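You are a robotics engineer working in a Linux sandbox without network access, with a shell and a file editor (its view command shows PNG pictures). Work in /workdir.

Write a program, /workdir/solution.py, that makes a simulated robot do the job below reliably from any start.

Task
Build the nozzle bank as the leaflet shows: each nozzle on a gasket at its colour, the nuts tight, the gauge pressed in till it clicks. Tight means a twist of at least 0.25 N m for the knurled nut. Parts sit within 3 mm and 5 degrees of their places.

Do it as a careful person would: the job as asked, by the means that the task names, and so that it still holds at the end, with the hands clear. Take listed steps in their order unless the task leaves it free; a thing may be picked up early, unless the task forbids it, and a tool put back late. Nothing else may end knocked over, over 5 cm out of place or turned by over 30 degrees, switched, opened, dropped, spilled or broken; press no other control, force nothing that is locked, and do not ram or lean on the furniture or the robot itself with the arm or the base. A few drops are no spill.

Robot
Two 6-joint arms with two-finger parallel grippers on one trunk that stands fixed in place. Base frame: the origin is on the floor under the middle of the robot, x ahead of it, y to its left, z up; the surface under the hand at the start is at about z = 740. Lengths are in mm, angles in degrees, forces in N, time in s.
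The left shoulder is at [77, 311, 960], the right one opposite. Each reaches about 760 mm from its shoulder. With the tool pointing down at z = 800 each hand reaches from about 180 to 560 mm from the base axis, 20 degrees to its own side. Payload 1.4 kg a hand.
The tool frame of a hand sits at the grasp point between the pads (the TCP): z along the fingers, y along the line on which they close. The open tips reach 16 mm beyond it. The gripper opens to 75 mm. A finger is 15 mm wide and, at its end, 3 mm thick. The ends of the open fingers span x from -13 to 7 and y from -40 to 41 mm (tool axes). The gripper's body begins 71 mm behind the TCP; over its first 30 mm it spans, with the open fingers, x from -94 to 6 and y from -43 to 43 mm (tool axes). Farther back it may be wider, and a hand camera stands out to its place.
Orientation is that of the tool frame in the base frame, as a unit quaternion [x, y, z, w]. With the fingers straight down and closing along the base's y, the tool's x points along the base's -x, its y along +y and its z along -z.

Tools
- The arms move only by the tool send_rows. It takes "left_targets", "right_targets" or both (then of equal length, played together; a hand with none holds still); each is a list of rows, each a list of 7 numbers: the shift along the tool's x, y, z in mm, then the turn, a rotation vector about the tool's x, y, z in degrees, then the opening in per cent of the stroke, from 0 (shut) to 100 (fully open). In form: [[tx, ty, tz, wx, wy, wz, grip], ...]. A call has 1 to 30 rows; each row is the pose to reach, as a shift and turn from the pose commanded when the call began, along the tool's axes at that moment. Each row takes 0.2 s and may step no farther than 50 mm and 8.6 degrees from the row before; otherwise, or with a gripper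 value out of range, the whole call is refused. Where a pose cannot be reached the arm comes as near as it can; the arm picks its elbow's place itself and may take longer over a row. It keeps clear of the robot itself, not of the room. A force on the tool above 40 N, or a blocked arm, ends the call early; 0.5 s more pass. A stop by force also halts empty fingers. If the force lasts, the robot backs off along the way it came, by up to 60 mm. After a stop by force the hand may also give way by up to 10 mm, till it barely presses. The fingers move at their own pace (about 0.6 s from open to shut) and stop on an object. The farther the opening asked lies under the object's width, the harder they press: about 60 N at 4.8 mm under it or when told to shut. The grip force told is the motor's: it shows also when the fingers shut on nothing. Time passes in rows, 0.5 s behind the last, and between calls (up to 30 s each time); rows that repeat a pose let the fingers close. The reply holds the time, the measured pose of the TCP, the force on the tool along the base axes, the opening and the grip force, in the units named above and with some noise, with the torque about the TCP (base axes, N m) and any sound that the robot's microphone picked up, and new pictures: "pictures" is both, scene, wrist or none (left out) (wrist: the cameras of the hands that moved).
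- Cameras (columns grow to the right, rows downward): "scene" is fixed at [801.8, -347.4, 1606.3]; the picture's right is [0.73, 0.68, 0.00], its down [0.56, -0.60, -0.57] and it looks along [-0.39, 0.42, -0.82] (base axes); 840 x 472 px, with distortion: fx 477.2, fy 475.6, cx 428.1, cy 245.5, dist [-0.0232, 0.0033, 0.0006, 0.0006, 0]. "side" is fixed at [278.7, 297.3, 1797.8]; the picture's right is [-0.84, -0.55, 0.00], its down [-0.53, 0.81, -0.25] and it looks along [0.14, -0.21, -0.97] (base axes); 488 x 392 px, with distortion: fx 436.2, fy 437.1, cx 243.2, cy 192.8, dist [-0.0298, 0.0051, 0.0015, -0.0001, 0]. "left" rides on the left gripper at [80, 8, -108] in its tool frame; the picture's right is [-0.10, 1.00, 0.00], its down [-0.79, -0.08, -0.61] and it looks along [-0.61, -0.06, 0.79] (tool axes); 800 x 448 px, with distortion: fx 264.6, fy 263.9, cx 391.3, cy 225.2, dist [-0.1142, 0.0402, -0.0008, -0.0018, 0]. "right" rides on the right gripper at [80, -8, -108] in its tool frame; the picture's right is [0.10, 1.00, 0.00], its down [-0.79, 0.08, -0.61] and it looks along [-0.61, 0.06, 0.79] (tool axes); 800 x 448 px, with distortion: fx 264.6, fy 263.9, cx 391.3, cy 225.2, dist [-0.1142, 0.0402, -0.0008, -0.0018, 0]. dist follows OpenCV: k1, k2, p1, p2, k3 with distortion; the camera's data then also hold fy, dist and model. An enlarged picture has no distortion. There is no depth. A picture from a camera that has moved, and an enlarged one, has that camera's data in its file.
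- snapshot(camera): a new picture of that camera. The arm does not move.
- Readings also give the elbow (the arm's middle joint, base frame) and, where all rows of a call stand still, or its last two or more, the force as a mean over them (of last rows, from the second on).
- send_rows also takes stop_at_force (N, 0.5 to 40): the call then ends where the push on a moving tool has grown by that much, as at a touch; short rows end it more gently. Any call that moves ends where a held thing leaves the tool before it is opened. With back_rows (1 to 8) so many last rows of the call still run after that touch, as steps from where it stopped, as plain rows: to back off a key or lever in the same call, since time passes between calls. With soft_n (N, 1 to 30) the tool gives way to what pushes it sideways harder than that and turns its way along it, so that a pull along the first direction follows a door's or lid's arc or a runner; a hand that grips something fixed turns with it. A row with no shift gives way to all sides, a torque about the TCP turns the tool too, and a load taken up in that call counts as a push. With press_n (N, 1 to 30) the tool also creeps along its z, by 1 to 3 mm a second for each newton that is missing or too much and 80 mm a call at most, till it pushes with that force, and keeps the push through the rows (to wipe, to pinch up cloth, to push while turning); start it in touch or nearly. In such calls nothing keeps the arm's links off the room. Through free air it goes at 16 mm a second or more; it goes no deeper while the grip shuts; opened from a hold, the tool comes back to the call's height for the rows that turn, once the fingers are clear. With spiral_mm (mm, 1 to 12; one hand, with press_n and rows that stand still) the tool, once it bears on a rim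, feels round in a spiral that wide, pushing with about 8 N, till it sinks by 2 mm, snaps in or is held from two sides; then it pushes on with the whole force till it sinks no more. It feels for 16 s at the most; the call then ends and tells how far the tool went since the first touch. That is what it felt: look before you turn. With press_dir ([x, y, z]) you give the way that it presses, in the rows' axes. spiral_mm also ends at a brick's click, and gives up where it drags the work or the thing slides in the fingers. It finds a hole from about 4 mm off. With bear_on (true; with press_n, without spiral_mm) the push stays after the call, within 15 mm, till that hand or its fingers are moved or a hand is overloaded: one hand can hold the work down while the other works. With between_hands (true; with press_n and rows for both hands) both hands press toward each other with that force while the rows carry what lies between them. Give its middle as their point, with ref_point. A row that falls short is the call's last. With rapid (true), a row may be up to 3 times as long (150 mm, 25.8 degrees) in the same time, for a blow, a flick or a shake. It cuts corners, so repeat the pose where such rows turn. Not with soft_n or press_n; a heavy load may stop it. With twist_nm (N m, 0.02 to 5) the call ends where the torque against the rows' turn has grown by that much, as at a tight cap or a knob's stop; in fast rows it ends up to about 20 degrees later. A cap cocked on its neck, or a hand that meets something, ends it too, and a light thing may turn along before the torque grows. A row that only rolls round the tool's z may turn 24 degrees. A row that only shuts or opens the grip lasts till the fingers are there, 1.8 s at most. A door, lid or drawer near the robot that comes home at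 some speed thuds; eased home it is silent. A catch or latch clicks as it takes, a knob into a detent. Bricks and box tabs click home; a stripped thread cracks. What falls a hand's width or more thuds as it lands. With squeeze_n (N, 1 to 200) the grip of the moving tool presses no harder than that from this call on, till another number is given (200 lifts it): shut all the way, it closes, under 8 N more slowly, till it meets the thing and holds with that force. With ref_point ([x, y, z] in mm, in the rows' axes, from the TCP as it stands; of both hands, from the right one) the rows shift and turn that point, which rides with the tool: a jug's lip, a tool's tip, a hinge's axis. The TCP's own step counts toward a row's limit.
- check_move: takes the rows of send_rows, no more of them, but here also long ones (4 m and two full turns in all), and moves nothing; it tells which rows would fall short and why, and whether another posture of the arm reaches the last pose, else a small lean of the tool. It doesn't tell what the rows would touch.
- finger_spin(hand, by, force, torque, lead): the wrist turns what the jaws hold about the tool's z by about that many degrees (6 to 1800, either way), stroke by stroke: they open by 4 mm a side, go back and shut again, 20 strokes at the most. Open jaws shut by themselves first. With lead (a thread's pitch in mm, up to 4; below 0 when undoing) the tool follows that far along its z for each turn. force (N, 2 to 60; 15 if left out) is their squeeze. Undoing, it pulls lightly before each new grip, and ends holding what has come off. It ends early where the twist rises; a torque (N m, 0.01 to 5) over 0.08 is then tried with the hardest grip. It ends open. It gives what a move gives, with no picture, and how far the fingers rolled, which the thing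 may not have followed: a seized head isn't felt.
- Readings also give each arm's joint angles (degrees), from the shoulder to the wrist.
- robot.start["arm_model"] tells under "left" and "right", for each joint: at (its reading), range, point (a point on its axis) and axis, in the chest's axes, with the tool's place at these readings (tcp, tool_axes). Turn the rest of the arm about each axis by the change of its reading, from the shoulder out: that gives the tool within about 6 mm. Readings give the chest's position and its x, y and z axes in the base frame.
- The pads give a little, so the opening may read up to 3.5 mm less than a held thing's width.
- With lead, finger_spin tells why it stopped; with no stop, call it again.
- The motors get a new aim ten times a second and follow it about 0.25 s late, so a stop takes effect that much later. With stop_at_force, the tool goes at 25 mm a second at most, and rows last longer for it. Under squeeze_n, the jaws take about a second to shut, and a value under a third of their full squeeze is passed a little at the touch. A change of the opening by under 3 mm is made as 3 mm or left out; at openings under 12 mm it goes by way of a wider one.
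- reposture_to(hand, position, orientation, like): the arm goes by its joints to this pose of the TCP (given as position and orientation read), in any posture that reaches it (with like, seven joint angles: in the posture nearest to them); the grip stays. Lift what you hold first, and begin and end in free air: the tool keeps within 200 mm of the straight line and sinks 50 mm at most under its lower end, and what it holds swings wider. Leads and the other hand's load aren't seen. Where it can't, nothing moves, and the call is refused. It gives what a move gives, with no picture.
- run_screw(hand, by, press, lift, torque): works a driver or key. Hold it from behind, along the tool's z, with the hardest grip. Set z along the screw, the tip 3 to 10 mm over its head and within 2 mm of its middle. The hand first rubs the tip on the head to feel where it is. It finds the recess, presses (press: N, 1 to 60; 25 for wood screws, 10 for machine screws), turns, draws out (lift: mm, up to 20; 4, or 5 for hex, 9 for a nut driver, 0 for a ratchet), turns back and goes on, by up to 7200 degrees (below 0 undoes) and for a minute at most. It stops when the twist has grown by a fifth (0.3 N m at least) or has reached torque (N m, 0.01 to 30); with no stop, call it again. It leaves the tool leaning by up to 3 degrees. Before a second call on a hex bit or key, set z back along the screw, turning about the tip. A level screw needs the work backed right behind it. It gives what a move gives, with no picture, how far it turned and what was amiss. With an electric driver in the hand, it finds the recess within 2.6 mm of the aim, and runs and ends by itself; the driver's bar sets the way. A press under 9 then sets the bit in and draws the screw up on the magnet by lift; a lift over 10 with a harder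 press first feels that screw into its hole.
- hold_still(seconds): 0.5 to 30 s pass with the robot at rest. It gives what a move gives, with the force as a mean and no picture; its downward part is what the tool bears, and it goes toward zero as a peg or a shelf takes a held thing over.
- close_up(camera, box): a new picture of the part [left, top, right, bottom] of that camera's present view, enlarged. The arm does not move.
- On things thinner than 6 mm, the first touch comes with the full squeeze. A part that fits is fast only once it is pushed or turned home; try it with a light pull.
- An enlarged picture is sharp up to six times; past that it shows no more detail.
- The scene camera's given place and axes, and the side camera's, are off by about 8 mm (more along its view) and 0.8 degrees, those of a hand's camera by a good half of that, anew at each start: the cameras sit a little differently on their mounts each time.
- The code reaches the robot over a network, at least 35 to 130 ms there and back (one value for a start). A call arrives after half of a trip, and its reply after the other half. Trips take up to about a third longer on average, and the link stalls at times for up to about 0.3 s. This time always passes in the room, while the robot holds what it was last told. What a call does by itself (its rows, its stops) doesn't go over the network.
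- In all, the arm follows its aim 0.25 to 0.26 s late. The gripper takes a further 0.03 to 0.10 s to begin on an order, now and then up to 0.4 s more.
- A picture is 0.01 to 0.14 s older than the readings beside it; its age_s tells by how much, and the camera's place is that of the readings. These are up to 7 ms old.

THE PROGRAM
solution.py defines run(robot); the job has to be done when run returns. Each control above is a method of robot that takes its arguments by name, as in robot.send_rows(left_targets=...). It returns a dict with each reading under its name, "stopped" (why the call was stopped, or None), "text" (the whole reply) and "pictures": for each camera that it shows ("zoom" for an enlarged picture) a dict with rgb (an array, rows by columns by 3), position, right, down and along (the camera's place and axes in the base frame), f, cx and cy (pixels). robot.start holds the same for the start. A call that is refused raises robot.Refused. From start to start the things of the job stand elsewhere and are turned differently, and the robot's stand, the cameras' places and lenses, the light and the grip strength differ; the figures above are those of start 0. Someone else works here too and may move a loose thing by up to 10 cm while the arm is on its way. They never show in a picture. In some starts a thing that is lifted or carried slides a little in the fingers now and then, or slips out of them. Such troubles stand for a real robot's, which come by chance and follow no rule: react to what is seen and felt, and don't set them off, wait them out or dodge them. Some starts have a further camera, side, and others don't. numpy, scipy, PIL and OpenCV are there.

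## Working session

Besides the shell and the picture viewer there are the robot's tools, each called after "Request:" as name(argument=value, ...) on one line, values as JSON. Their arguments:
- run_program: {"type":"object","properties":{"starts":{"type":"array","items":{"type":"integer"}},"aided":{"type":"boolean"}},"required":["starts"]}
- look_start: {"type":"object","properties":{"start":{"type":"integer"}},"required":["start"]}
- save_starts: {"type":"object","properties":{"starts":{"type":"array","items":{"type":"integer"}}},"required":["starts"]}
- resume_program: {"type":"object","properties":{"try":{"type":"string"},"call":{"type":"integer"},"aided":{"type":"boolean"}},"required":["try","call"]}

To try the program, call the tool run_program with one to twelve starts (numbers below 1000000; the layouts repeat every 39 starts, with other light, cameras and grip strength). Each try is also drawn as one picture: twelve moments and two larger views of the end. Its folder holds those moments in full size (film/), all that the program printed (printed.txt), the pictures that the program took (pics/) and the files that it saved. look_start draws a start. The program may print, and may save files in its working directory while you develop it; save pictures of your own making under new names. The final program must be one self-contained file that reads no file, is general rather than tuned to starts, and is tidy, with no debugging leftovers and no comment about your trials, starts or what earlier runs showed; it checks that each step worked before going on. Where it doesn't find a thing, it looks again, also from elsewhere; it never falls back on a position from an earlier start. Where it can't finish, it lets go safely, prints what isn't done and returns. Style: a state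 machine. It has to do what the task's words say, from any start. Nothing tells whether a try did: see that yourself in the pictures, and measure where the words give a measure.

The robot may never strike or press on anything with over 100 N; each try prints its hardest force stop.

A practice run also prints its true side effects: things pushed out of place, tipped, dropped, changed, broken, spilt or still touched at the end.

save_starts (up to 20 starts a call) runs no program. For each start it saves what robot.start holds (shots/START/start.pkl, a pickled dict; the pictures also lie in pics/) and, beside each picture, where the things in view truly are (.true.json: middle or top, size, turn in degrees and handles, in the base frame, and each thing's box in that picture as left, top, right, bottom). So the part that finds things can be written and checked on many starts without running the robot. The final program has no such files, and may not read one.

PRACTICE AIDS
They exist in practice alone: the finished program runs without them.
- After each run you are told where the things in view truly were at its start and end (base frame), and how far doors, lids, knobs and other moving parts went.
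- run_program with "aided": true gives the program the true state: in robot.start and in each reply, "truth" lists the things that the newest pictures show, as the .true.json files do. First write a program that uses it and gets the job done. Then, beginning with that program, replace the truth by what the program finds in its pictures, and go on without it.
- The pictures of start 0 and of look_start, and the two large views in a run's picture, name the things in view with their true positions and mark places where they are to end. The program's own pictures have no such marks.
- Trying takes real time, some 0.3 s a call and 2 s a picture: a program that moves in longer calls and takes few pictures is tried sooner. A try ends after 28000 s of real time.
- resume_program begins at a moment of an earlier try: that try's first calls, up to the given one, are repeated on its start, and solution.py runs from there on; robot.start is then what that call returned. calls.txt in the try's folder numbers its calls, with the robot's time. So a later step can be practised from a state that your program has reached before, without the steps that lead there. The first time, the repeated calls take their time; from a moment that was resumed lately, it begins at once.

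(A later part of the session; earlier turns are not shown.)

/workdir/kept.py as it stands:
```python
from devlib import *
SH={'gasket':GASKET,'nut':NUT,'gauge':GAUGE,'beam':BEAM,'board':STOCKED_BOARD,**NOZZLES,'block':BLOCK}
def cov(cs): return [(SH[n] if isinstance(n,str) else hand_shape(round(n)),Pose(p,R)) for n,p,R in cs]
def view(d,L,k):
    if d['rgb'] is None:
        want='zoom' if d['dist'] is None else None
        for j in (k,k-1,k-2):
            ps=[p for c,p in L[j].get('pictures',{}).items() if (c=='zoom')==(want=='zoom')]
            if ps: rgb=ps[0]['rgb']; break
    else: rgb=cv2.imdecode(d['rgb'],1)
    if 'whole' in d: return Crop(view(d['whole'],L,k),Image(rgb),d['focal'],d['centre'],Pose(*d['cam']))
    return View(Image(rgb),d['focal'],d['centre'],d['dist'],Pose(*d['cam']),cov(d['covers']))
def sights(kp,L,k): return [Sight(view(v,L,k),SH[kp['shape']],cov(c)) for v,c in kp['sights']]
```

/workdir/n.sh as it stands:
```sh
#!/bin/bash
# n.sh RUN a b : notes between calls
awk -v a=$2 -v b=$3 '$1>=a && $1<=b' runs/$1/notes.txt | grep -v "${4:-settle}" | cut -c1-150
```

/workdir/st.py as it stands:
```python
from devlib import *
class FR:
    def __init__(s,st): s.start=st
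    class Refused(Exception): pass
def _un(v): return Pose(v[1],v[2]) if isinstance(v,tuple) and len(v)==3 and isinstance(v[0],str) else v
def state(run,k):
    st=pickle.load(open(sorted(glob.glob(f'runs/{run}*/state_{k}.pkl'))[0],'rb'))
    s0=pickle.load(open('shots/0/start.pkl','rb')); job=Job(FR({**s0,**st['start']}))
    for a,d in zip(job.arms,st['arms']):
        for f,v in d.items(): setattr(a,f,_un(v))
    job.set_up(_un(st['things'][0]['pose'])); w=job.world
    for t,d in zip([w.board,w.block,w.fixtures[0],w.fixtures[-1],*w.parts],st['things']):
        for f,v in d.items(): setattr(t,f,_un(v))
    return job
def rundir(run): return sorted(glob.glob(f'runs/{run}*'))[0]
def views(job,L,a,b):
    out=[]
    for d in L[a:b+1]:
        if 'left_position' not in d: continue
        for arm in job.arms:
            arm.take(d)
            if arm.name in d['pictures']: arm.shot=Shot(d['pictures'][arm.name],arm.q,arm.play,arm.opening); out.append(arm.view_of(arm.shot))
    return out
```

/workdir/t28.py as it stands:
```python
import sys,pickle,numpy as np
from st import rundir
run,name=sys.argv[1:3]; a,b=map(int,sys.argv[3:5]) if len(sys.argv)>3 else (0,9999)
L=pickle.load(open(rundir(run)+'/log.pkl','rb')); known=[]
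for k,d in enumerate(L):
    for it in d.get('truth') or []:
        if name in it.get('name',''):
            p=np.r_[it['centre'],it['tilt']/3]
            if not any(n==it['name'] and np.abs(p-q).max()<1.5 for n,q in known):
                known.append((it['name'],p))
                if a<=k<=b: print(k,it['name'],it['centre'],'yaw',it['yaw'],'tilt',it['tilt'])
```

Request:
run_program(starts=[40,41,45,46,48,49,50,52,54,57,59,67], aided=true)

```text
start 40: the program ran to its end; ended at 1690 s after 849 calls; force stops 0; side effects: none; picture: runs/034_start40/film.png
truly, at the start (base frame, mm): manifold block middle [534.0, 116.0, 778.0], turned -88.0 degrees; white gasket middle [400.0, 123.0, 759.0], turned -90.0 degrees; yellow nozzle middle [460.0, 190.0, 769.0], turned -90.0 degrees; white gasket middle [400.0, 61.0, 759.0], turned -90.0 degrees; blue nozzle middle [229.0, 227.0, 761.0], turned -150.0 degrees; white gasket middle [400.0, -98.0, 759.0], turned -90.0 degrees; green nozzle middle [337.0, 198.0, 752.0], turned -90.0 degrees; white gasket middle [400.0, -160.0, 759.0], turned -90.0 degrees; red nozzle middle [442.0, 350.0, 752.0], turned 29.0 degrees; knurled nut middle [359.0, -283.0, 756.0], turned -104.0 degrees; knurled nut middle [440.0, -417.0, 756.0], turned -147.0 degrees; knurled nut middle [484.0, -275.0, 758.0], turned -32.0 degrees; knurled nut middle [558.0, -373.0, 758.0], turned -49.0 degrees; vacuum gauge middle [403.0, -225.0, 773.0], turned -90.0 degrees; nozzle bank board middle [518.0, -45.0, 754.0], turned -90.0 degrees
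truly, at the end (base frame, mm): manifold block middle [303.0, -61.0, 770.0], turned -98.0 degrees; white gasket middle [320.0, 32.0, 792.0], turned -132.0 degrees; yellow nozzle middle [319.0, 32.0, 815.0], turned -103.0 degrees; white gasket middle [310.0, -38.0, 792.0], turned -107.0 degrees; blue nozzle middle [310.0, -38.0, 815.0], turned -143.0 degrees; green nozzle middle [300.0, -107.0, 815.0], turned 11.0 degrees; white gasket middle [290.0, -176.0, 792.0], turned -84.0 degrees; red nozzle middle [290.0, -176.0, 815.0], turned 129.0 degrees; knurled nut middle [310.0, -38.0, 792.0], turned -119.0 degrees; knurled nut middle [290.0, -177.0, 792.0], turned -76.0 degrees; knurled nut middle [320.0, 31.0, 792.0], turned -59.0 degrees; knurled nut middle [300.0, -107.0, 792.0], turned -150.0 degrees; vacuum gauge middle [327.0, 88.0, 797.0], turned -100.0 degrees; gas meter middle [190.0, -835.0, 940.0], turned 180.0 degrees
147 Setback: the left arm was stopped: stopped in row 7 (left hand): the held thing left the tool; the commanded pose is now the measured one
256 Setback: the green nozzle is not in the fingers
849 The nozzle bank is built.

start 41: the program ran to its end; ended at 1400 s after 712 calls; force stops 0; side effects: none; picture: runs/034_start41/film.png
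truly, at the start (base frame, mm): manifold block middle [613.0, -89.0, 778.0], turned 84.0 degrees; white gasket middle [450.0, 173.0, 759.0], turned -90.0 degrees; yellow nozzle middle [510.0, 240.0, 769.0], turned -90.0 degrees; white gasket middle [450.0, 111.0, 759.0], turned -90.0 degrees; blue nozzle middle [424.0, 332.0, 769.0], turned -4.0 degrees; white gasket middle [450.0, -48.0, 759.0], turned -90.0 degrees; green nozzle middle [316.0, 289.0, 761.0], turned 53.0 degrees; white gasket middle [450.0, -110.0, 759.0], turned -90.0 degrees; red nozzle middle [508.0, 336.0, 769.0], turned -113.0 degrees; knurled nut middle [308.0, -244.0, 750.0], turned 20.0 degrees; knurled nut middle [439.0, -361.0, 757.0], turned -96.0 degrees; knurled nut middle [522.0, -247.0, 758.0], turned -90.0 degrees; knurled nut middle [555.0, -353.0, 758.0], turned 150.0 degrees; vacuum gauge middle [359.0, -154.0, 759.0], turned -60.0 degrees; nozzle bank board middle [568.0, 5.0, 754.0], turned -90.0 degrees
truly, at the end (base frame, mm): manifold block middle [310.0, 62.0, 770.0], turned 74.0 degrees; white gasket middle [338.0, 175.0, 792.0], turned -90.0 degrees; yellow nozzle middle [281.0, -26.0, 815.0], turned -105.0 degrees; white gasket middle [319.0, 108.0, 792.0], turned -85.0 degrees; blue nozzle middle [300.0, 41.0, 815.0], turned -17.0 degrees; white gasket middle [300.0, 40.0, 792.0], turned -69.0 degrees; green nozzle middle [319.0, 108.0, 815.0], turned 33.0 degrees; white gasket middle [281.0, -26.0, 792.0], turned -96.0 degrees; red nozzle middle [338.0, 175.0, 815.0], turned -129.0 degrees; knurled nut middle [339.0, 175.0, 792.0], turned 103.0 degrees; knurled nut middle [300.0, 40.0, 792.0], turned 143.0 degrees; knurled nut middle [281.0, -27.0, 792.0],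 turned -145.0 degrees; knurled nut middle [319.0, 108.0, 792.0], turned 41.0 degrees; vacuum gauge middle [265.0, -82.0, 797.0], turned -79.0 degrees; gas meter middle [240.0, -785.0, 940.0], turned 180.0 degrees; dust cap middle [305.0, -800.0, 1075.0], turned -180.0 degrees
712 The nozzle bank is built.

start 45: the program ran to its end; ended at 1324 s after 675 calls; force stops 0; side effects: none; picture: runs/034_start45/film.png
truly, at the start (base frame, mm): manifold block middle [577.0, 280.0, 778.0], turned 74.0 degrees; white gasket middle [400.0, 273.0, 759.0], turned -90.0 degrees; yellow nozzle middle [460.0, 340.0, 769.0], turned -90.0 degrees; white gasket middle [400.0, 211.0, 759.0], turned -90.0 degrees; blue nozzle middle [347.0, 276.0, 761.0], turned -108.0 degrees; white gasket middle [400.0, 52.0, 759.0], turned -90.0 degrees; green nozzle middle [398.0, 340.0, 769.0], turned -90.0 degrees; white gasket middle [400.0, -10.0, 759.0], turned -90.0 degrees; red nozzle middle [420.0, 448.0, 769.0], turned -141.0 degrees; knurled nut middle [385.0, -161.0, 758.0], turned 77.0 degrees; knurled nut middle [435.0, -223.0, 758.0], turned -10.0 degrees; knurled nut middle [509.0, -157.0, 758.0], turned 11.0 degrees; knurled nut middle [552.0, -234.0, 758.0], turned -89.0 degrees; vacuum gauge middle [308.0, -130.0, 759.0], turned 2.0 degrees; gas meter middle [190.0, -685.0, 940.0], turned 180.0 degrees; nozzle bank board middle [518.0, 105.0, 754.0], turned -90.0 degrees
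truly, at the end (base frame, mm): manifold block middle [295.0, 113.0, 770.0], turned 98.0 degrees; white gasket middle [274.0, 228.0, 792.0], turned 24.0 degrees; yellow nozzle middle [304.0, 20.0, 815.0], turned -81.0 degrees; white gasket middle [284.0, 158.0, 792.0], turned -3.0 degrees; blue nozzle middle [294.0, 89.0, 815.0], turned -97.0 degrees; white gasket middle [294.0, 89.0, 792.0], turned -119.0 degrees; green nozzle middle [284.0, 158.0, 815.0], turned -84.0 degrees; white gasket middle [304.0, 20.0, 792.0], turned -127.0 degrees; red nozzle middle [274.0, 228.0, 815.0], turned -137.0 degrees; knurled nut middle [274.0, 228.0, 792.0], turned -168.0 degrees; knurled nut middle [284.0, 158.0, 792.0], turned -72.0 degrees; knurled nut middle [294.0, 89.0, 792.0], turned 33.0 degrees; knurled nut middle [304.0, 20.0, 792.0], turned -32.0 degrees; vacuum gauge middle [313.0, -36.0, 797.0], turned 8.0 degrees; gas meter middle [190.0, -685.0, 940.0], turned 180.0 degrees
675 The nozzle bank is built.

start 46: the program ran to its end; ended at 1574 s after 800 calls; force stops 0; side effects: none; picture: runs/034_start46/film.png
truly, at the start (base frame, mm): manifold block middle [544.0, -21.0, 778.0], turned -90.0 degrees; white gasket middle [451.0, 155.0, 759.0], turned -90.0 degrees; yellow nozzle middle [510.0, 222.0, 769.0], turned -90.0 degrees; white gasket middle [451.0, 93.0, 759.0], turned -90.0 degrees; blue nozzle middle [267.0, 234.0, 761.0], turned -67.0 degrees; white gasket middle [451.0, -66.0, 759.0], turned -90.0 degrees; green nozzle middle [368.0, 251.0, 761.0], turned -146.0 degrees; white gasket middle [451.0, -128.0, 759.0], turned -90.0 degrees; red nozzle middle [473.0, 295.0, 769.0], turned -39.0 degrees; knurled nut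 middle [452.0, -243.0, 758.0], turned 135.0 degrees; knurled nut middle [335.0, -303.0, 750.0], turned 174.0 degrees; knurled nut middle [544.0, -263.0, 758.0], turned 95.0 degrees; knurled nut middle [524.0, -337.0, 758.0], turned -90.0 degrees; vacuum gauge middle [349.0, -159.0, 759.0], turned -112.0 degrees; nozzle bank board middle [569.0, -13.0, 754.0], turned -90.0 degrees
truly, at the end (base frame, mm): manifold block middle [300.0, 6.0, 770.0], turned -106.0 degrees; white gasket middle [329.0, 95.0, 792.0], turned -98.0 degrees; yellow nozzle middle [330.0, 95.0, 815.0], turned -40.0 degrees; white gasket middle [310.0, 27.0, 792.0], turned -103.0 degrees; blue nozzle middle [311.0, 28.0, 815.0], turned -35.0 degrees; white gasket middle [291.0, -40.0, 792.0], turned -99.0 degrees; green nozzle middle [292.0, -40.0, 815.0], turned -161.0 degrees; white gasket middle [272.0, -108.0, 792.0], turned -117.0 degrees; red nozzle middle [273.0, -107.0, 815.0], turned -60.0 degrees; knurled nut middle [330.0, 95.0, 792.0], turned 114.0 degrees; knurled nut middle [292.0, -40.0, 792.0], turned 140.0 degrees; knurled nut middle [311.0, 27.0, 792.0], turned 153.0 degrees; knurled nut middle [272.0, -107.0, 792.0], turned 177.0 degrees; vacuum gauge middle [345.0, 150.0, 797.0], turned 171.0 degrees; gas meter middle [240.0, -785.0, 940.0], turned 180.0 degrees; dust cap middle [305.0, -800.0, 1075.0], turned -180.0 degrees
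183 Setback: the yellow nozzle is not where it was
330 Setback: the right arm was stopped: stopped in row 4 (right hand): the held thing left the tool; the commanded pose is now the measured one
800 The nozzle bank is built.

start 48: the program ran to its end; ended at 1953 s after 976 calls; force stops 0; side effects: none; picture: runs/034_start48/film.png
truly, at the start (base frame, mm): manifold block middle [593.0, 46.0, 778.0], turned -90.0 degrees; white gasket middle [500.0, 223.0, 759.0], turned -90.0 degrees; yellow nozzle middle [520.0, 276.0, 769.0], turned -162.0 degrees; white gasket middle [500.0, 161.0, 759.0], turned -90.0 degrees; blue nozzle middle [372.0, 369.0, 761.0], turned 76.0 degrees; white gasket middle [500.0, 2.0, 759.0], turned -90.0 degrees; green nozzle middle [366.0, 225.0, 761.0], turned 132.0 degrees; white gasket middle [500.0, -60.0, 759.0], turned -90.0 degrees; red nozzle middle [546.0, 402.0, 769.0], turned -67.0 degrees; knurled nut middle [454.0, -206.0, 755.0], turned 45.0 degrees; knurled nut middle [484.0, -276.0, 758.0], turned -146.0 degrees; knurled nut middle [578.0, -227.0, 758.0], turned -175.0 degrees; knurled nut middle [648.0, -252.0, 758.0], turned 130.0 degrees; vacuum gauge middle [405.0, -129.0, 759.0], turned -4.0 degrees; gas meter middle [290.0, -735.0, 940.0], turned 180.0 degrees; dust cap middle [355.0, -750.0, 1075.0], turned -180.0 degrees
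truly, at the end (base frame, mm): manifold block middle [302.0, -14.0, 770.0], turned -91.0 degrees; white gasket middle [308.0, 79.0, 792.0], turned -91.0 degrees; yellow nozzle middle [308.0, 79.0, 815.0], turned 147.0 degrees; white gasket middle [307.0, 10.0, 792.0], turned -105.0 degrees; blue nozzle middle [306.0, 9.0, 815.0], turned 68.0 degrees; white gasket middle [306.0, -60.0, 792.0], turned -74.0 degrees; green nozzle middle [305.0, -61.0, 815.0], turned 130.0 degrees; white gasket middle [304.0, -131.0, 792.0], turned -27.0 degrees; red nozzle middle [304.0, -130.0, 815.0], turned -149.0 degrees; knurled nut middle [308.0, 80.0, 792.0], turned 14.0 degrees; knurled nut middle [304.0, -130.0, 792.0], turned -164.0 degrees; knurled nut middle [307.0, 10.0, 792.0], turned 161.0 degrees; knurled nut middle [305.0, -60.0, 792.0], turned 76.0 degrees; vacuum gauge middle [309.0, 137.0, 797.0], turned -31.0 degrees; gas meter middle [290.0, -735.0, 940.0], turned 180.0 degrees; dust cap middle [355.0, -750.0, 1075.0], turned -180.0 degrees
182 Setback: the fingers do not get round the gasket
326 Setback: the left arm was stopped: stopped in row 5 (left hand): the held thing left the tool; the commanded pose is now the measured one
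471 Setback: the right arm was stopped: stopped in row 4 (right hand): the held thing left the tool; the commanded pose is now the measured one
976 The nozzle bank is built.

start 49: the program ran to its end; ended at 1495 s after 758 calls; force stops 0; side effects: none; picture: runs/034_start49/film.png
truly, at the start (base frame, mm): manifold block middle [572.0, 49.0, 778.0], turned 87.0 degrees; white gasket middle [402.0, 237.0, 759.0], turned -89.0 degrees; yellow nozzle middle [449.0, 284.0, 769.0], turned 9.0 degrees; white gasket middle [403.0, 175.0, 759.0], turned -89.0 degrees; blue nozzle middle [245.0, 330.0, 761.0], turned 29.0 degrees; white gasket middle [404.0, 16.0, 759.0], turned -89.0 degrees; green nozzle middle [343.0, 337.0, 752.0], turned -79.0 degrees; white gasket middle [405.0, -46.0, 759.0], turned -89.0 degrees; red nozzle middle [464.0, 359.0, 769.0], turned 152.0 degrees; knurled nut middle [287.0, -224.0, 750.0], turned -147.0 degrees; knurled nut middle [292.0, -308.0, 750.0], turned -65.0 degrees; knurled nut middle [523.0, -180.0, 758.0], turned 106.0 degrees; knurled nut middle [514.0, -257.0, 758.0], turned 72.0 degrees; vacuum gauge middle [317.0, -143.0, 759.0], turned 26.0 degrees; nozzle bank board middle [522.0, 70.0, 754.0], turned -89.0 degrees
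truly, at the end (base frame, mm): manifold block middle [309.0, 92.0, 770.0], turned 89.0 degrees; white gasket middle [306.0, 209.0, 792.0], turned -42.0 degrees; yellow nozzle middle [304.0, -1.0, 815.0], turned 7.0 degrees; white gasket middle [305.0, 139.0, 792.0], turned -77.0 degrees; blue nozzle middle [304.0, 69.0, 815.0], turned 13.0 degrees; white gasket middle [304.0, 69.0, 792.0], turned -136.0 degrees; green nozzle middle [305.0, 139.0, 815.0], turned -51.0 degrees; white gasket middle [303.0, -1.0, 792.0], turned -164.0 degrees; red nozzle middle [306.0, 209.0, 815.0], turned 145.0 degrees; knurled nut middle [305.0, 139.0, 792.0], turned 143.0 degrees; knurled nut middle [304.0, -1.0, 792.0], turned -86.0 degrees; knurled nut middle [306.0, 209.0, 792.0], turned 128.0 degrees; knurled nut middle [304.0, 69.0, 792.0], turned 51.0 degrees; vacuum gauge middle [303.0, -58.0, 797.0], turned 24.0 degrees; gas meter middle [190.0, -735.0, 940.0], turned 180.0 degrees; dust cap middle [255.0, -750.0, 1075.0], turned -180.0 degrees
356 Setback: the nut is not where it was
758 The nozzle bank is built.

start 50: the program ran to its end; ended at 1445 s after 707 calls; force stops 0; side effects: none; picture: runs/034_start50/film.png
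truly, at the start (base frame, mm): manifold block middle [669.0, 107.0, 778.0], turned -81.0 degrees; white gasket middle [500.0, 273.0, 759.0], turned -90.0 degrees; yellow nozzle middle [561.0, 305.0, 769.0], turned 67.0 degrees; white gasket middle [500.0, 211.0, 759.0], turned -90.0 degrees; blue nozzle middle [488.0, 457.0, 769.0], turned 159.0 degrees; white gasket middle [500.0, 52.0, 759.0], turned -90.0 degrees; green nozzle middle [328.0, 283.0, 761.0], turned -84.0 degrees; white gasket middle [500.0, -10.0, 759.0], turned -90.0 degrees; red nozzle middle [560.0, 410.0, 769.0], turned -90.0 degrees; knurled nut middle [315.0, -31.0, 750.0], turned 65.0 degrees; knurled nut middle [387.0, -227.0, 750.0], turned 138.0 degrees; knurled nut middle [605.0, -130.0, 758.0], turned -73.0 degrees; knurled nut middle [594.0, -223.0, 758.0], turned 77.0 degrees; vacuum gauge middle [503.0, -75.0, 773.0], turned -90.0 degrees; nozzle bank board middle [618.0, 105.0, 754.0], turned -90.0 degrees
truly, at the end (base frame, mm): manifold block middle [392.0, 4.0, 770.0], turned -83.0 degrees; white gasket middle [384.0, 97.0, 792.0], turned -69.0 degrees; yellow nozzle middle [385.0, 98.0, 815.0], turned 125.0 degrees; white gasket middle [393.0, 28.0, 792.0], turned -68.0 degrees; blue nozzle middle [393.0, 28.0, 815.0], turned 171.0 degrees; white gasket middle [402.0, -41.0, 792.0], turned 55.0 degrees; green nozzle middle [402.0, -41.0, 815.0], turned -74.0 degrees; white gasket middle [410.0, -111.0, 792.0], turned -2.0 degrees; red nozzle middle [411.0, -111.0, 815.0], turned -167.0 degrees; knurled nut middle [385.0, 98.0, 792.0], turned -157.0 degrees; knurled nut middle [411.0, -111.0, 792.0], turned 128.0 degrees; knurled nut middle [393.0, 28.0, 792.0], turned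 -103.0 degrees; knurled nut middle [402.0, -41.0, 792.0], turned 55.0 degrees; vacuum gauge middle [377.0, 154.0, 797.0], turned -30.0 degrees; gas meter middle [290.0, -685.0, 940.0], turned 180.0 degrees; dust cap middle [355.0, -700.0, 1075.0], turned -180.0 degrees
707 The nozzle bank is built.

start 52: the program ran to its end; ended at 1460 s after 742 calls; force stops 0; side effects: none; picture: runs/034_start52/film.png
truly, at the start (base frame, mm): manifold block middle [493.0, 96.0, 778.0], turned -90.0 degrees; white gasket middle [400.0, 273.0, 759.0], turned -90.0 degrees; yellow nozzle middle [442.0, 362.0, 769.0], turned 23.0 degrees; white gasket middle [400.0, 211.0, 759.0], turned -90.0 degrees; blue nozzle middle [214.0, 402.0, 761.0], turned -167.0 degrees; white gasket middle [400.0, 52.0, 759.0], turned -90.0 degrees; green nozzle middle [374.0, 341.0, 769.0], turned -179.0 degrees; white gasket middle [400.0, -10.0, 759.0], turned -90.0 degrees; red nozzle middle [422.0, 499.0, 752.0], turned 0.0 degrees; knurled nut middle [400.0, -147.0, 758.0], turned -90.0 degrees; knurled nut middle [211.0, -131.0, 750.0], turned -98.0 degrees; knurled nut middle [519.0, -132.0, 758.0], turned 114.0 degrees; knurled nut middle [472.0, -219.0, 758.0], turned -90.0 degrees; vacuum gauge middle [303.0, -114.0, 759.0], turned -121.0 degrees; nozzle bank board middle [518.0, 105.0, 754.0], turned -90.0 degrees
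truly, at the end (base frame, mm): manifold block middle [303.0, 124.0, 770.0], turned -90.0 degrees; yellow nozzle middle [307.0, 217.0, 815.0], turned 23.0 degrees; blue nozzle middle [308.0, 147.0, 815.0], turned 149.0 degrees; white gasket middle [307.0, 77.0, 792.0], turned -61.0 degrees; green nozzle middle [307.0, 77.0, 815.0], turned -180.0 degrees; white gasket middle [309.0, 7.0, 792.0], turned -32.0 degrees; red nozzle middle [308.0, 8.0, 815.0], turned -173.0 degrees; knurled nut middle [307.0, 217.0, 792.0], turned 65.0 degrees; knurled nut middle [308.0, 7.0, 792.0], turned -108.0 degrees; knurled nut middle [308.0, 77.0, 792.0], turned 175.0 degrees; knurled nut middle [307.0, 147.0, 792.0], turned -92.0 degrees; vacuum gauge middle [306.0, 274.0, 797.0], turned -126.0 degrees; gas meter middle [190.0, -685.0, 940.0], turned 180.0 degrees
240 Setback: the nut is not where it was
742 The nozzle bank is built.

start 54: the program ran to its end; ended at 1485 s after 743 calls; force stops 0; side effects: none; picture: runs/034_start54/film.png
truly, at the start (base frame, mm): manifold block middle [634.0, 116.0, 778.0], turned -80.0 degrees; white gasket middle [454.0, 171.0, 759.0], turned -89.0 degrees; yellow nozzle middle [514.0, 239.0, 769.0], turned -89.0 degrees; white gasket middle [455.0, 109.0, 759.0], turned -89.0 degrees; blue nozzle middle [470.0, 408.0, 752.0], turned 1.0 degrees; white gasket middle [457.0, -50.0, 759.0], turned -89.0 degrees; green nozzle middle [381.0, 205.0, 752.0], turned 93.0 degrees; white gasket middle [457.0, -112.0, 759.0], turned -89.0 degrees; red nozzle middle [513.0, 309.0, 769.0], turned -89.0 degrees; knurled nut middle [332.0, -235.0, 750.0], turned 77.0 degrees; knurled nut middle [459.0, -321.0, 758.0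], turned -89.0 degrees; knurled nut middle [531.0, -248.0, 758.0], turned -89.0 degrees; knurled nut middle [583.0, -310.0, 758.0], turned -111.0 degrees; vacuum gauge middle [354.0, -160.0, 759.0], turned -70.0 degrees; nozzle bank board middle [574.0, 4.0, 754.0], turned -89.0 degrees
truly, at the end (base frame, mm): manifold block middle [305.0, 60.0, 770.0], turned -87.0 degrees; white gasket middle [304.0, 154.0, 792.0], turned -99.0 degrees; yellow nozzle middle [305.0, 154.0, 815.0], turned -90.0 degrees; white gasket middle [308.0, 84.0, 792.0], turned -105.0 degrees; blue nozzle middle [308.0, 84.0, 815.0], turned -147.0 degrees; white gasket middle [311.0, 14.0, 792.0], turned -86.0 degrees; green nozzle middle [311.0, 14.0, 815.0], turned 136.0 degrees; white gasket middle [315.0, -56.0, 792.0], turned -103.0 degrees; red nozzle middle [314.0, -56.0, 815.0], turned -84.0 degrees; knurled nut middle [305.0, 154.0, 792.0], turned 144.0 degrees; knurled nut middle [315.0, -56.0, 792.0], turned -106.0 degrees; knurled nut middle [308.0, 84.0, 792.0], turned -73.0 degrees; knurled nut middle [311.0, 14.0, 792.0], turned -37.0 degrees; vacuum gauge middle [302.0, 211.0, 797.0], turned 105.0 degrees; gas meter middle [240.0, -785.0, 940.0], turned 180.0 degrees; dust cap middle [305.0, -800.0, 1075.0], turned -180.0 degrees
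179 Setback: the block is not where it was
743 The nozzle bank is built.

start 57: the program ran to its end; ended at 1405 s after 694 calls; force stops 0; side effects: none; picture: runs/034_start57/film.png
truly, at the start (base frame, mm): manifold block middle [593.0, 147.0, 778.0], turned -90.0 degrees; white gasket middle [500.0, 323.0, 759.0], turned -90.0 degrees; yellow nozzle middle [549.0, 365.0, 769.0], turned -163.0 degrees; white gasket middle [500.0, 261.0, 759.0], turned -90.0 degrees; blue nozzle middle [397.0, 490.0, 761.0], turned 14.0 degrees; white gasket middle [500.0, 102.0, 759.0], turned -90.0 degrees; green nozzle middle [369.0, 261.0, 761.0], turned 17.0 degrees; white gasket middle [500.0, 40.0, 759.0], turned -90.0 degrees; red nozzle middle [527.0, 487.0, 769.0], turned -95.0 degrees; knurled nut middle [374.0, -28.0, 750.0], turned 45.0 degrees; knurled nut middle [402.0, -119.0, 750.0], turned 76.0 degrees; knurled nut middle [601.0, -82.0, 758.0], turned 30.0 degrees; knurled nut middle [566.0, -210.0, 757.0], turned -50.0 degrees; vacuum gauge middle [503.0, -25.0, 773.0], turned -90.0 degrees; gas meter middle [290.0, -635.0, 940.0], turned 180.0 degrees; dust cap middle [355.0, -650.0, 1075.0], turned -180.0 degrees
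truly, at the end (base frame, mm): manifold block middle [300.0, 8.0, 770.0], turned -90.0 degrees; white gasket middle [304.0, 101.0, 792.0], turned -92.0 degrees; yellow nozzle middle [304.0, 101.0, 815.0], turned -70.0 degrees; white gasket middle [303.0, 31.0, 792.0], turned -89.0 degrees; blue nozzle middle [304.0, 31.0, 815.0], turned 13.0 degrees; white gasket middle [303.0, -39.0, 792.0], turned -138.0 degrees; green nozzle middle [303.0, -39.0, 815.0], turned 15.0 degrees; white gasket middle [303.0, -109.0, 792.0], turned -160.0 degrees; red nozzle middle [303.0, -109.0, 815.0], turned -17.0 degrees; knurled nut middle [304.0, 101.0, 792.0], turned 30.0 degrees; knurled nut middle [303.0, -39.0, 792.0], turned 56.0 degrees; knurled nut middle [304.0, 31.0, 792.0], turned 27.0 degrees; knurled nut middle [303.0, -109.0, 792.0], turned -158.0 degrees; vacuum gauge middle [304.0, 158.0, 797.0], turned -82.0 degrees; gas meter middle [290.0, -635.0, 940.0], turned 180.0 degrees; dust cap middle [355.0, -650.0, 1075.0], turned -180.0 degrees
694 The nozzle bank is built.

start 59: the program ran to its end; ended at 1526 s after 785 calls; force stops 0; side effects: none; picture: runs/034_start59/film.png
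truly, at the start (base frame, mm): manifold block middle [687.0, 23.0, 778.0], turned 88.0 degrees; white gasket middle [504.0, 225.0, 759.0], turned -90.0 degrees; yellow nozzle middle [559.0, 251.0, 769.0], turned 155.0 degrees; white gasket middle [504.0, 163.0, 759.0], turned -90.0 degrees; blue nozzle middle [433.0, 339.0, 752.0], turned 81.0 degrees; white gasket middle [504.0, 4.0, 759.0], turned -90.0 degrees; green nozzle middle [379.0, 230.0, 761.0], turned 155.0 degrees; white gasket middle [504.0, -58.0, 759.0], turned -90.0 degrees; red nozzle middle [564.0, 362.0, 769.0], turned -90.0 degrees; knurled nut middle [475.0, -205.0, 758.0], turned 48.0 degrees; knurled nut middle [517.0, -311.0, 756.0], turned -36.0 degrees; knurled nut middle [624.0, -186.0, 758.0], turned -91.0 degrees; knurled nut middle [658.0, -284.0, 758.0], turned 174.0 degrees; vacuum gauge middle [443.0, -117.0, 759.0], turned -17.0 degrees; nozzle bank board middle [622.0, 57.0, 754.0], turned -90.0 degrees
truly, at the end (base frame, mm): manifold block middle [302.0, -3.0, 770.0], turned 89.0 degrees; white gasket middle [299.0, 113.0, 792.0], turned -96.0 degrees; yellow nozzle middle [297.0, -97.0, 815.0], turned 136.0 degrees; white gasket middle [298.0, 44.0, 792.0], turned -107.0 degrees; blue nozzle middle [298.0, -26.0, 815.0], turned 122.0 degrees; white gasket middle [298.0, -27.0, 792.0], turned -175.0 degrees; green nozzle middle [298.0, 43.0, 815.0], turned 153.0 degrees; white gasket middle [297.0, -97.0, 792.0], turned -19.0 degrees; red nozzle middle [299.0, 113.0, 815.0], turned -136.0 degrees; knurled nut middle [298.0, 43.0, 792.0], turned 29.0 degrees; knurled nut middle [297.0, -97.0, 792.0], turned -140.0 degrees; knurled nut middle [299.0, 113.0, 792.0], turned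 -79.0 degrees; knurled nut middle [298.0, -27.0, 792.0], turned -113.0 degrees; vacuum gauge middle [296.0, -154.0, 797.0], turned -22.0 degrees; gas meter middle [290.0, -735.0, 940.0], turned 180.0 degrees; dust cap middle [355.0, -750.0, 1075.0], turned -180.0 degrees
785 The nozzle bank is built.

start 67: the program ran to its end; ended at 1662 s after 854 calls; force stops 0; side effects: none; picture: runs/034_start67/film.png
truly, at the start (base frame, mm): manifold block middle [593.0, 46.0, 778.0], turned -90.0 degrees; white gasket middle [500.0, 223.0, 759.0], turned -90.0 degrees; yellow nozzle middle [560.0, 290.0, 769.0], turned -90.0 degrees; white gasket middle [500.0, 161.0, 759.0], turned -90.0 degrees; blue nozzle middle [482.0, 445.0, 752.0], turned 158.0 degrees; white gasket middle [500.0, 2.0, 759.0], turned -90.0 degrees; green nozzle middle [343.0, 220.0, 761.0], turned 148.0 degrees; white gasket middle [500.0, -60.0, 759.0], turned -90.0 degrees; red nozzle middle [523.0, 334.0, 769.0], turned -165.0 degrees; knurled nut middle [484.0, -189.0, 758.0], turned 7.0 degrees; knurled nut middle [535.0, -275.0, 758.0], turned 66.0 degrees; knurled nut middle [644.0, -185.0, 758.0], turned 130.0 degrees; knurled nut middle [629.0, -303.0, 758.0], turned -33.0 degrees; vacuum gauge middle [503.0, -125.0, 773.0], turned -90.0 degrees; gas meter middle [290.0, -735.0, 940.0], turned 180.0 degrees; dust cap middle [225.0, -750.0, 1075.0], turned -180.0 degrees
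truly, at the end (base frame, mm): manifold block middle [329.0, -25.0, 770.0], turned -90.0 degrees; white gasket middle [333.0, 69.0, 792.0], turned -91.0 degrees; yellow nozzle middle [333.0, 68.0, 815.0], turned 33.0 degrees; white gasket middle [332.0, -2.0, 792.0], turned -90.0 degrees; blue nozzle middle [333.0, -2.0, 815.0], turned 61.0 degrees; white gasket middle [332.0, -71.0, 792.0], turned 45.0 degrees; green nozzle middle [332.0, -72.0, 815.0], turned 148.0 degrees; white gasket middle [333.0, -142.0, 792.0], turned -17.0 degrees; red nozzle middle [333.0, -141.0, 815.0], turned -75.0 degrees; knurled nut middle [333.0, -2.0, 792.0], turned 43.0 degrees; knurled nut middle [333.0, -72.0, 792.0], turned 90.0 degrees; knurled nut middle [333.0, 68.0, 792.0], turned 100.0 degrees; knurled nut middle [333.0, -142.0, 792.0], turned -49.0 degrees; vacuum gauge middle [333.0, 125.0, 797.0], turned -99.0 degrees; gas meter middle [290.0, -735.0, 940.0], turned 180.0 degrees; dust cap middle [225.0, -750.0, 1075.0], turned -180.0 degrees
854 The nozzle bank is built.
```

```bash
cd /workdir && cp -r src src_bak9 && for x in "40 240 260" "46 176 186" "48 150 184" "49 352 358" "52 236 242" "54 160 182"; do set -- $x; echo "== $1"; ./n.sh 034_start$1 $2 $3 xxx; done
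```

```text
== 40
242   settle [-0.5 -0.4 -2.  -0.1 -0.  -0.3] corr 3
243   height 56.3
243   insert blue True [0.5 0.4 2.6]
248   fit block 0.64 0.80 [ 0.1  0.9 -0.4 -0.   0.2  0.1]
248   fit blue 0.60 1.00 [ 0.3 -0.5  2.1 -0.5 -0.8  0. ]
248   sits blue nozzle blue True False
248 PICK green nozzle
250   fit green 0.53 1.00 [ 1.7  1.2 -1.2  0.   0.3  0.4]
253   settle [-0.  -0.1  1.1  0.2  0.2  0.1] corr 3
254   round left green nozzle 17 [-0.3 -1.3 -0.2]
256   shut 26.7 19.5
256 !! Setback: the green nozzle is not in the fingers
256 RECOVER green nozzle
260 SURVEY 
== 46
180   fit block 0.69 0.91 [-0.  -0.7  0.4 -0.1 -0.1 -0.1]
180   fit gasket 0.63 0.82 [ 0.2 -0.  -1.4  0.4  0.3 -0. ]
180   sits gasket red True False
180 PICK yellow nozzle
183   fit yellow 0.01 1.00 [-0.8  7.6  0.2 -0.5  0.1  0. ]
183 !! Setback: the yellow nozzle is not where it was
183 RECOVER yellow nozzle
185 SURVEY 
== 48
158   settle [-0.5  2.2 -0.6  0.1  0.1 -0.1] corr 2
159   height 56.5
159   insert blue True [ 1.3 -0.1  6.5]
164   fit block 0.70 0.95 [-1.8  0.   0.5 -0.1  0.2 -0.2]
164   fit gasket 0.69 0.92 [ 0.5  0.2 -0.2  0.1  0.6  0. ]
164   sits gasket blue True False
164 PICK gasket
166   fit gasket 0.75 1.00 [ 0.7 -1.1  1.7 -1.   1.2 -0. ]
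175   settle [-0.6 -0.8  3.2  0.   0.1 -0. ] corr 4
177   settle [-1.   0.1  1.4  0.1 -0.  -0.3] corr 0
181   settle [-0.3 -0.6 -1.5  0.  -0.1 -0.1] corr 5
182 !! Setback: the fingers do not get round the gasket
182 RECOVER gasket
184 SURVEY 
== 49
354   fit block 0.65 0.44 [-1.3  0.6  1.   0.2 -0.   0.1]
354   fit nut 0.69 0.83 [-0.1  0.4  5.8  0.  -2.  -0. ]
354   sits nut blue True False
354   fit blue 0.61 0.66 [-0.   0.3  1.5 -0.2 -1.2  0. ]
354   sits blue nozzle blue True False
354 PICK nut
356   fit nut 0.00 1.00 [-0.  -0.1 -0.  -0.   0.  -0. ]
356 !! Setback: the nut is not where it was
356 RECOVER nut
358 SURVEY 
== 52
238   fit block 0.74 0.72 [-0.7 -0.2  0.7  0.   0.  -0.1]
238   fit red 0.57 1.00 [-0.   0.4  1.5  0.1 -1.2 -0. ]
238   sits red nozzle red True False
238 PICK nut
240   fit nut 0.01 1.00 [ 5.3  2.1  0.1 -0.1 -0.1 -0. ]
240 !! Setback: the nut is not where it was
240 RECOVER nut
242 SURVEY 
== 54
161   settle [-0.2 -0.5  0.5  0.  -0.1 -0.1] corr 2
162   height 55.0
162   insert yellow True [-0.5  0.3  1.3]
167   fit block 0.65 0.85 [-1.4  1.  -0.1  0.1  0.3  0. ]
167   fit yellow 0.57 1.00 [ 0.4  0.4  2.1  0.3 -1.1  0. ]
167   sits yellow nozzle yellow True False
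167 PICK blue nozzle
169   fit blue 0.63 1.00 [-1.5 -1.  -0.7  0.   0.   0.4]
171   settle [ 0.2  0.5  1.1  0.2 -0.4 -0.1] corr 3
172   round left blue nozzle 37 [0.6 0.4 2.6]
174   shut 19.1 20.7
175 FIT blue nozzle
179   fit blue 0.58 1.00 [-0.9  0.3 -0.2  0.  -1.9  0.1]
179   fit block 0.34 0.49 [ 3.2 -1.9  0.5 -0.1 -0.1  0.1]
179 !! Setback: the block is not where it was
179 RECOVER blue nozzle
```

View /workdir/runs/034_start52/film.png

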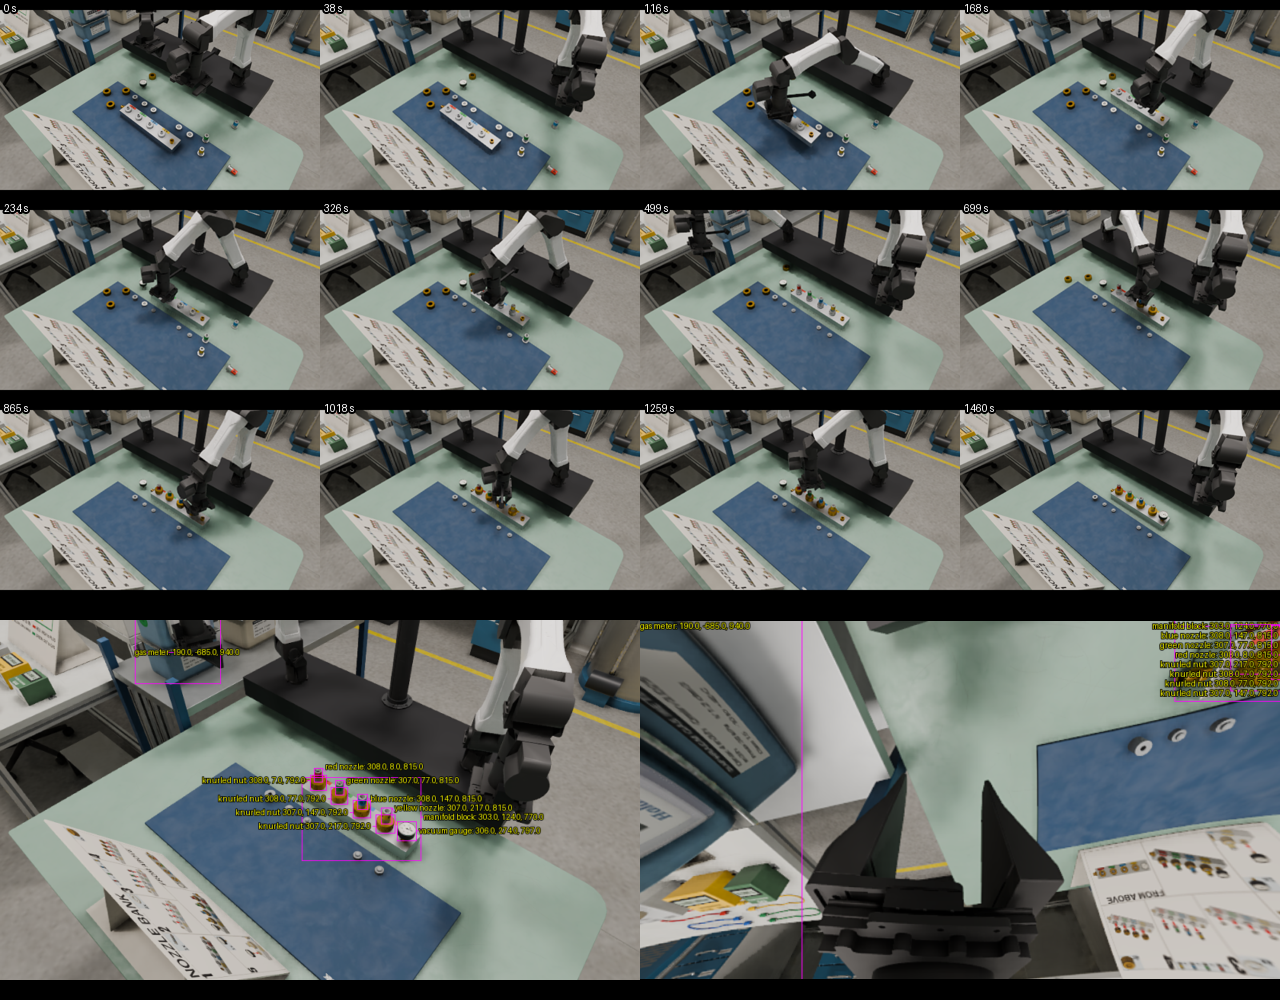

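```bash
cd /workdir && python3 t28.py 034_start46 "yellow nozzle" 0 260; echo; python3 t28.py 034_start49 "nut" 300 420; echo; python3 t28.py 034_start52 nut 200 300; echo; python3 t28.py 034_start40 "green nozzle" 0 330; echo; ./n.sh 034_start40 140 150; cat kp.py | head -30; python3 kp.py 034_start40:250 034_start54:179 034_start48:166
```

```text
0 yellow nozzle [510.0, 222.0, 769.0] yaw -90.0 tilt 0
96 yellow nozzle [526.0, 274.0, 769.0] yaw -102.0 tilt 0
241 yellow nozzle [522.0, 274.0, 781.0] yaw -102.0 tilt 1
242 yellow nozzle [329.0, 96.0, 835.0] yaw -40.0 tilt 1
245 yellow nozzle [328.0, 97.0, 822.0] yaw -40.0 tilt 1
246 yellow nozzle [332.0, 94.0, 825.0] yaw -40.0 tilt 1
248 yellow nozzle [330.0, 94.0, 825.0] yaw -40.0 tilt 1
250 yellow nozzle [331.0, 96.0, 824.0] yaw -39.0 tilt 1
251 yellow nozzle [330.0, 95.0, 815.0] yaw -40.0 tilt 1

300 knurled nut [306.0, 209.0, 798.0] yaw 143.0 tilt 0
313 knurled nut [291.0, -222.0, 772.0] yaw -147.0 tilt 1
314 knurled nut [309.0, 137.0, 862.0] yaw 161.0 tilt 0
317 knurled nut [307.0, 135.0, 846.0] yaw 161.0 tilt 1
318 knurled nut [307.0, 137.0, 852.0] yaw 161.0 tilt 1
320 knurled nut [304.0, 137.0, 849.0] yaw 160.0 tilt 1
322 knurled nut [304.0, 137.0, 847.0] yaw 161.0 tilt 1
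323 knurled nut [305.0, 139.0, 849.0] yaw 160.0 tilt 1
324 knurled nut [305.0, 139.0, 800.0] yaw 160.0 tilt 1
326 knurled nut [305.0, 139.0, 798.0] yaw 160.0 tilt 0
340 knurled nut [517.0, -256.0, 779.0] yaw 72.0 tilt 0
341 knurled nut [301.0, 70.0, 864.0] yaw 67.0 tilt 0
344 knurled nut [304.0, 68.0, 852.0] yaw 67.0 tilt 0
345 knurled nut [306.0, 67.0, 850.0] yaw 66.0 tilt 0
348 knurled nut [306.0, 68.0, 852.0] yaw 66.0 tilt 0
349 knurled nut [305.0, 69.0, 798.0] yaw 66.0 tilt 0
355 knurled nut [239.0, -273.0, 750.0] yaw -60.0 tilt 0
356 knurled nut [219.0, -261.0, 750.0] yaw -60.0 tilt 0
415 knurled nut [222.0, -260.0, 771.0] yaw -60.0 tilt 0
416 knurled nut [309.0, -2.0, 861.0] yaw -68.0 tilt 0
419 knurled nut [307.0, -1.0, 849.0] yaw -68.0 tilt 1
420 knurled nut [305.0, -2.0, 848.0] yaw -68.0 tilt 1

239 knurled nut [183.0, -198.0, 750.0] yaw -92.0 tilt 0
240 knurled nut [177.0, -214.0, 750.0] yaw -92.0 tilt 0
300 knurled nut [512.0, -134.0, 769.0] yaw 114.0 tilt 1

0 green nozzle [337.0, 198.0, 752.0] yaw -90.0 tilt 97
319 green nozzle [338.0, 199.0, 770.0] yaw -87.0 tilt 97
320 green nozzle [406.0, 225.0, 798.0] yaw 139.0 tilt 99
321 green nozzle [404.0, 226.0, 774.0] yaw 139.0 tilt 99
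323 green nozzle [406.0, 225.0, 761.0] yaw 139.0 tilt 98
325 green nozzle [410.0, 221.0, 760.0] yaw 138.0 tilt 97
326 green nozzle [412.0, 220.0, 760.0] yaw 138.0 tilt 97

143   round left yellow nozzle 0 [ 0.3 -0.3 -0.7]
145   shut 19.7 20.2
146 FIT yellow nozzle
147 !! Setback: the left arm was stopped: stopped in row 7 (left hand): the held thing left the tool; the commanded pose is now the measured one
147 RECOVER yellow nozzle
"""kp.py RUN:k[:shape] ... overlays of kept fits"""
from kept import *
def over(run,ks,shape=None,cache={}):
    if run not in cache: cache.clear(); cache[run]=load(sorted(glob.glob(f'runs/{run}*'))[0]+'/log.pkl')
    L=cache[run]; out=[]
    for k in ks:
        for kp in L[k].get('keep',[]):
            if (shape and kp['shape']!=shape) or (not shape and kp['shape']=='block'): continue
            s=sights(kp,L,k)[-1]; n=s.view.image.size[0]
            out.append(overlay(s,Pose(*kp['pose']),400/n if n<500 else 1,f"{run[:3]}/{run[9:]} {k} {kp['shape']} {kp['score']:.2f}"))
    return out
if __name__=='__main__':
    ims=[]
    for a in sys.argv[1:]:
        run,ks,*sh=a.split(':'); ims+=over(run,map(int,ks.split(',')),*sh)
    mont(ims,3 if len(ims)>4 else 2,'v/a.png')
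```

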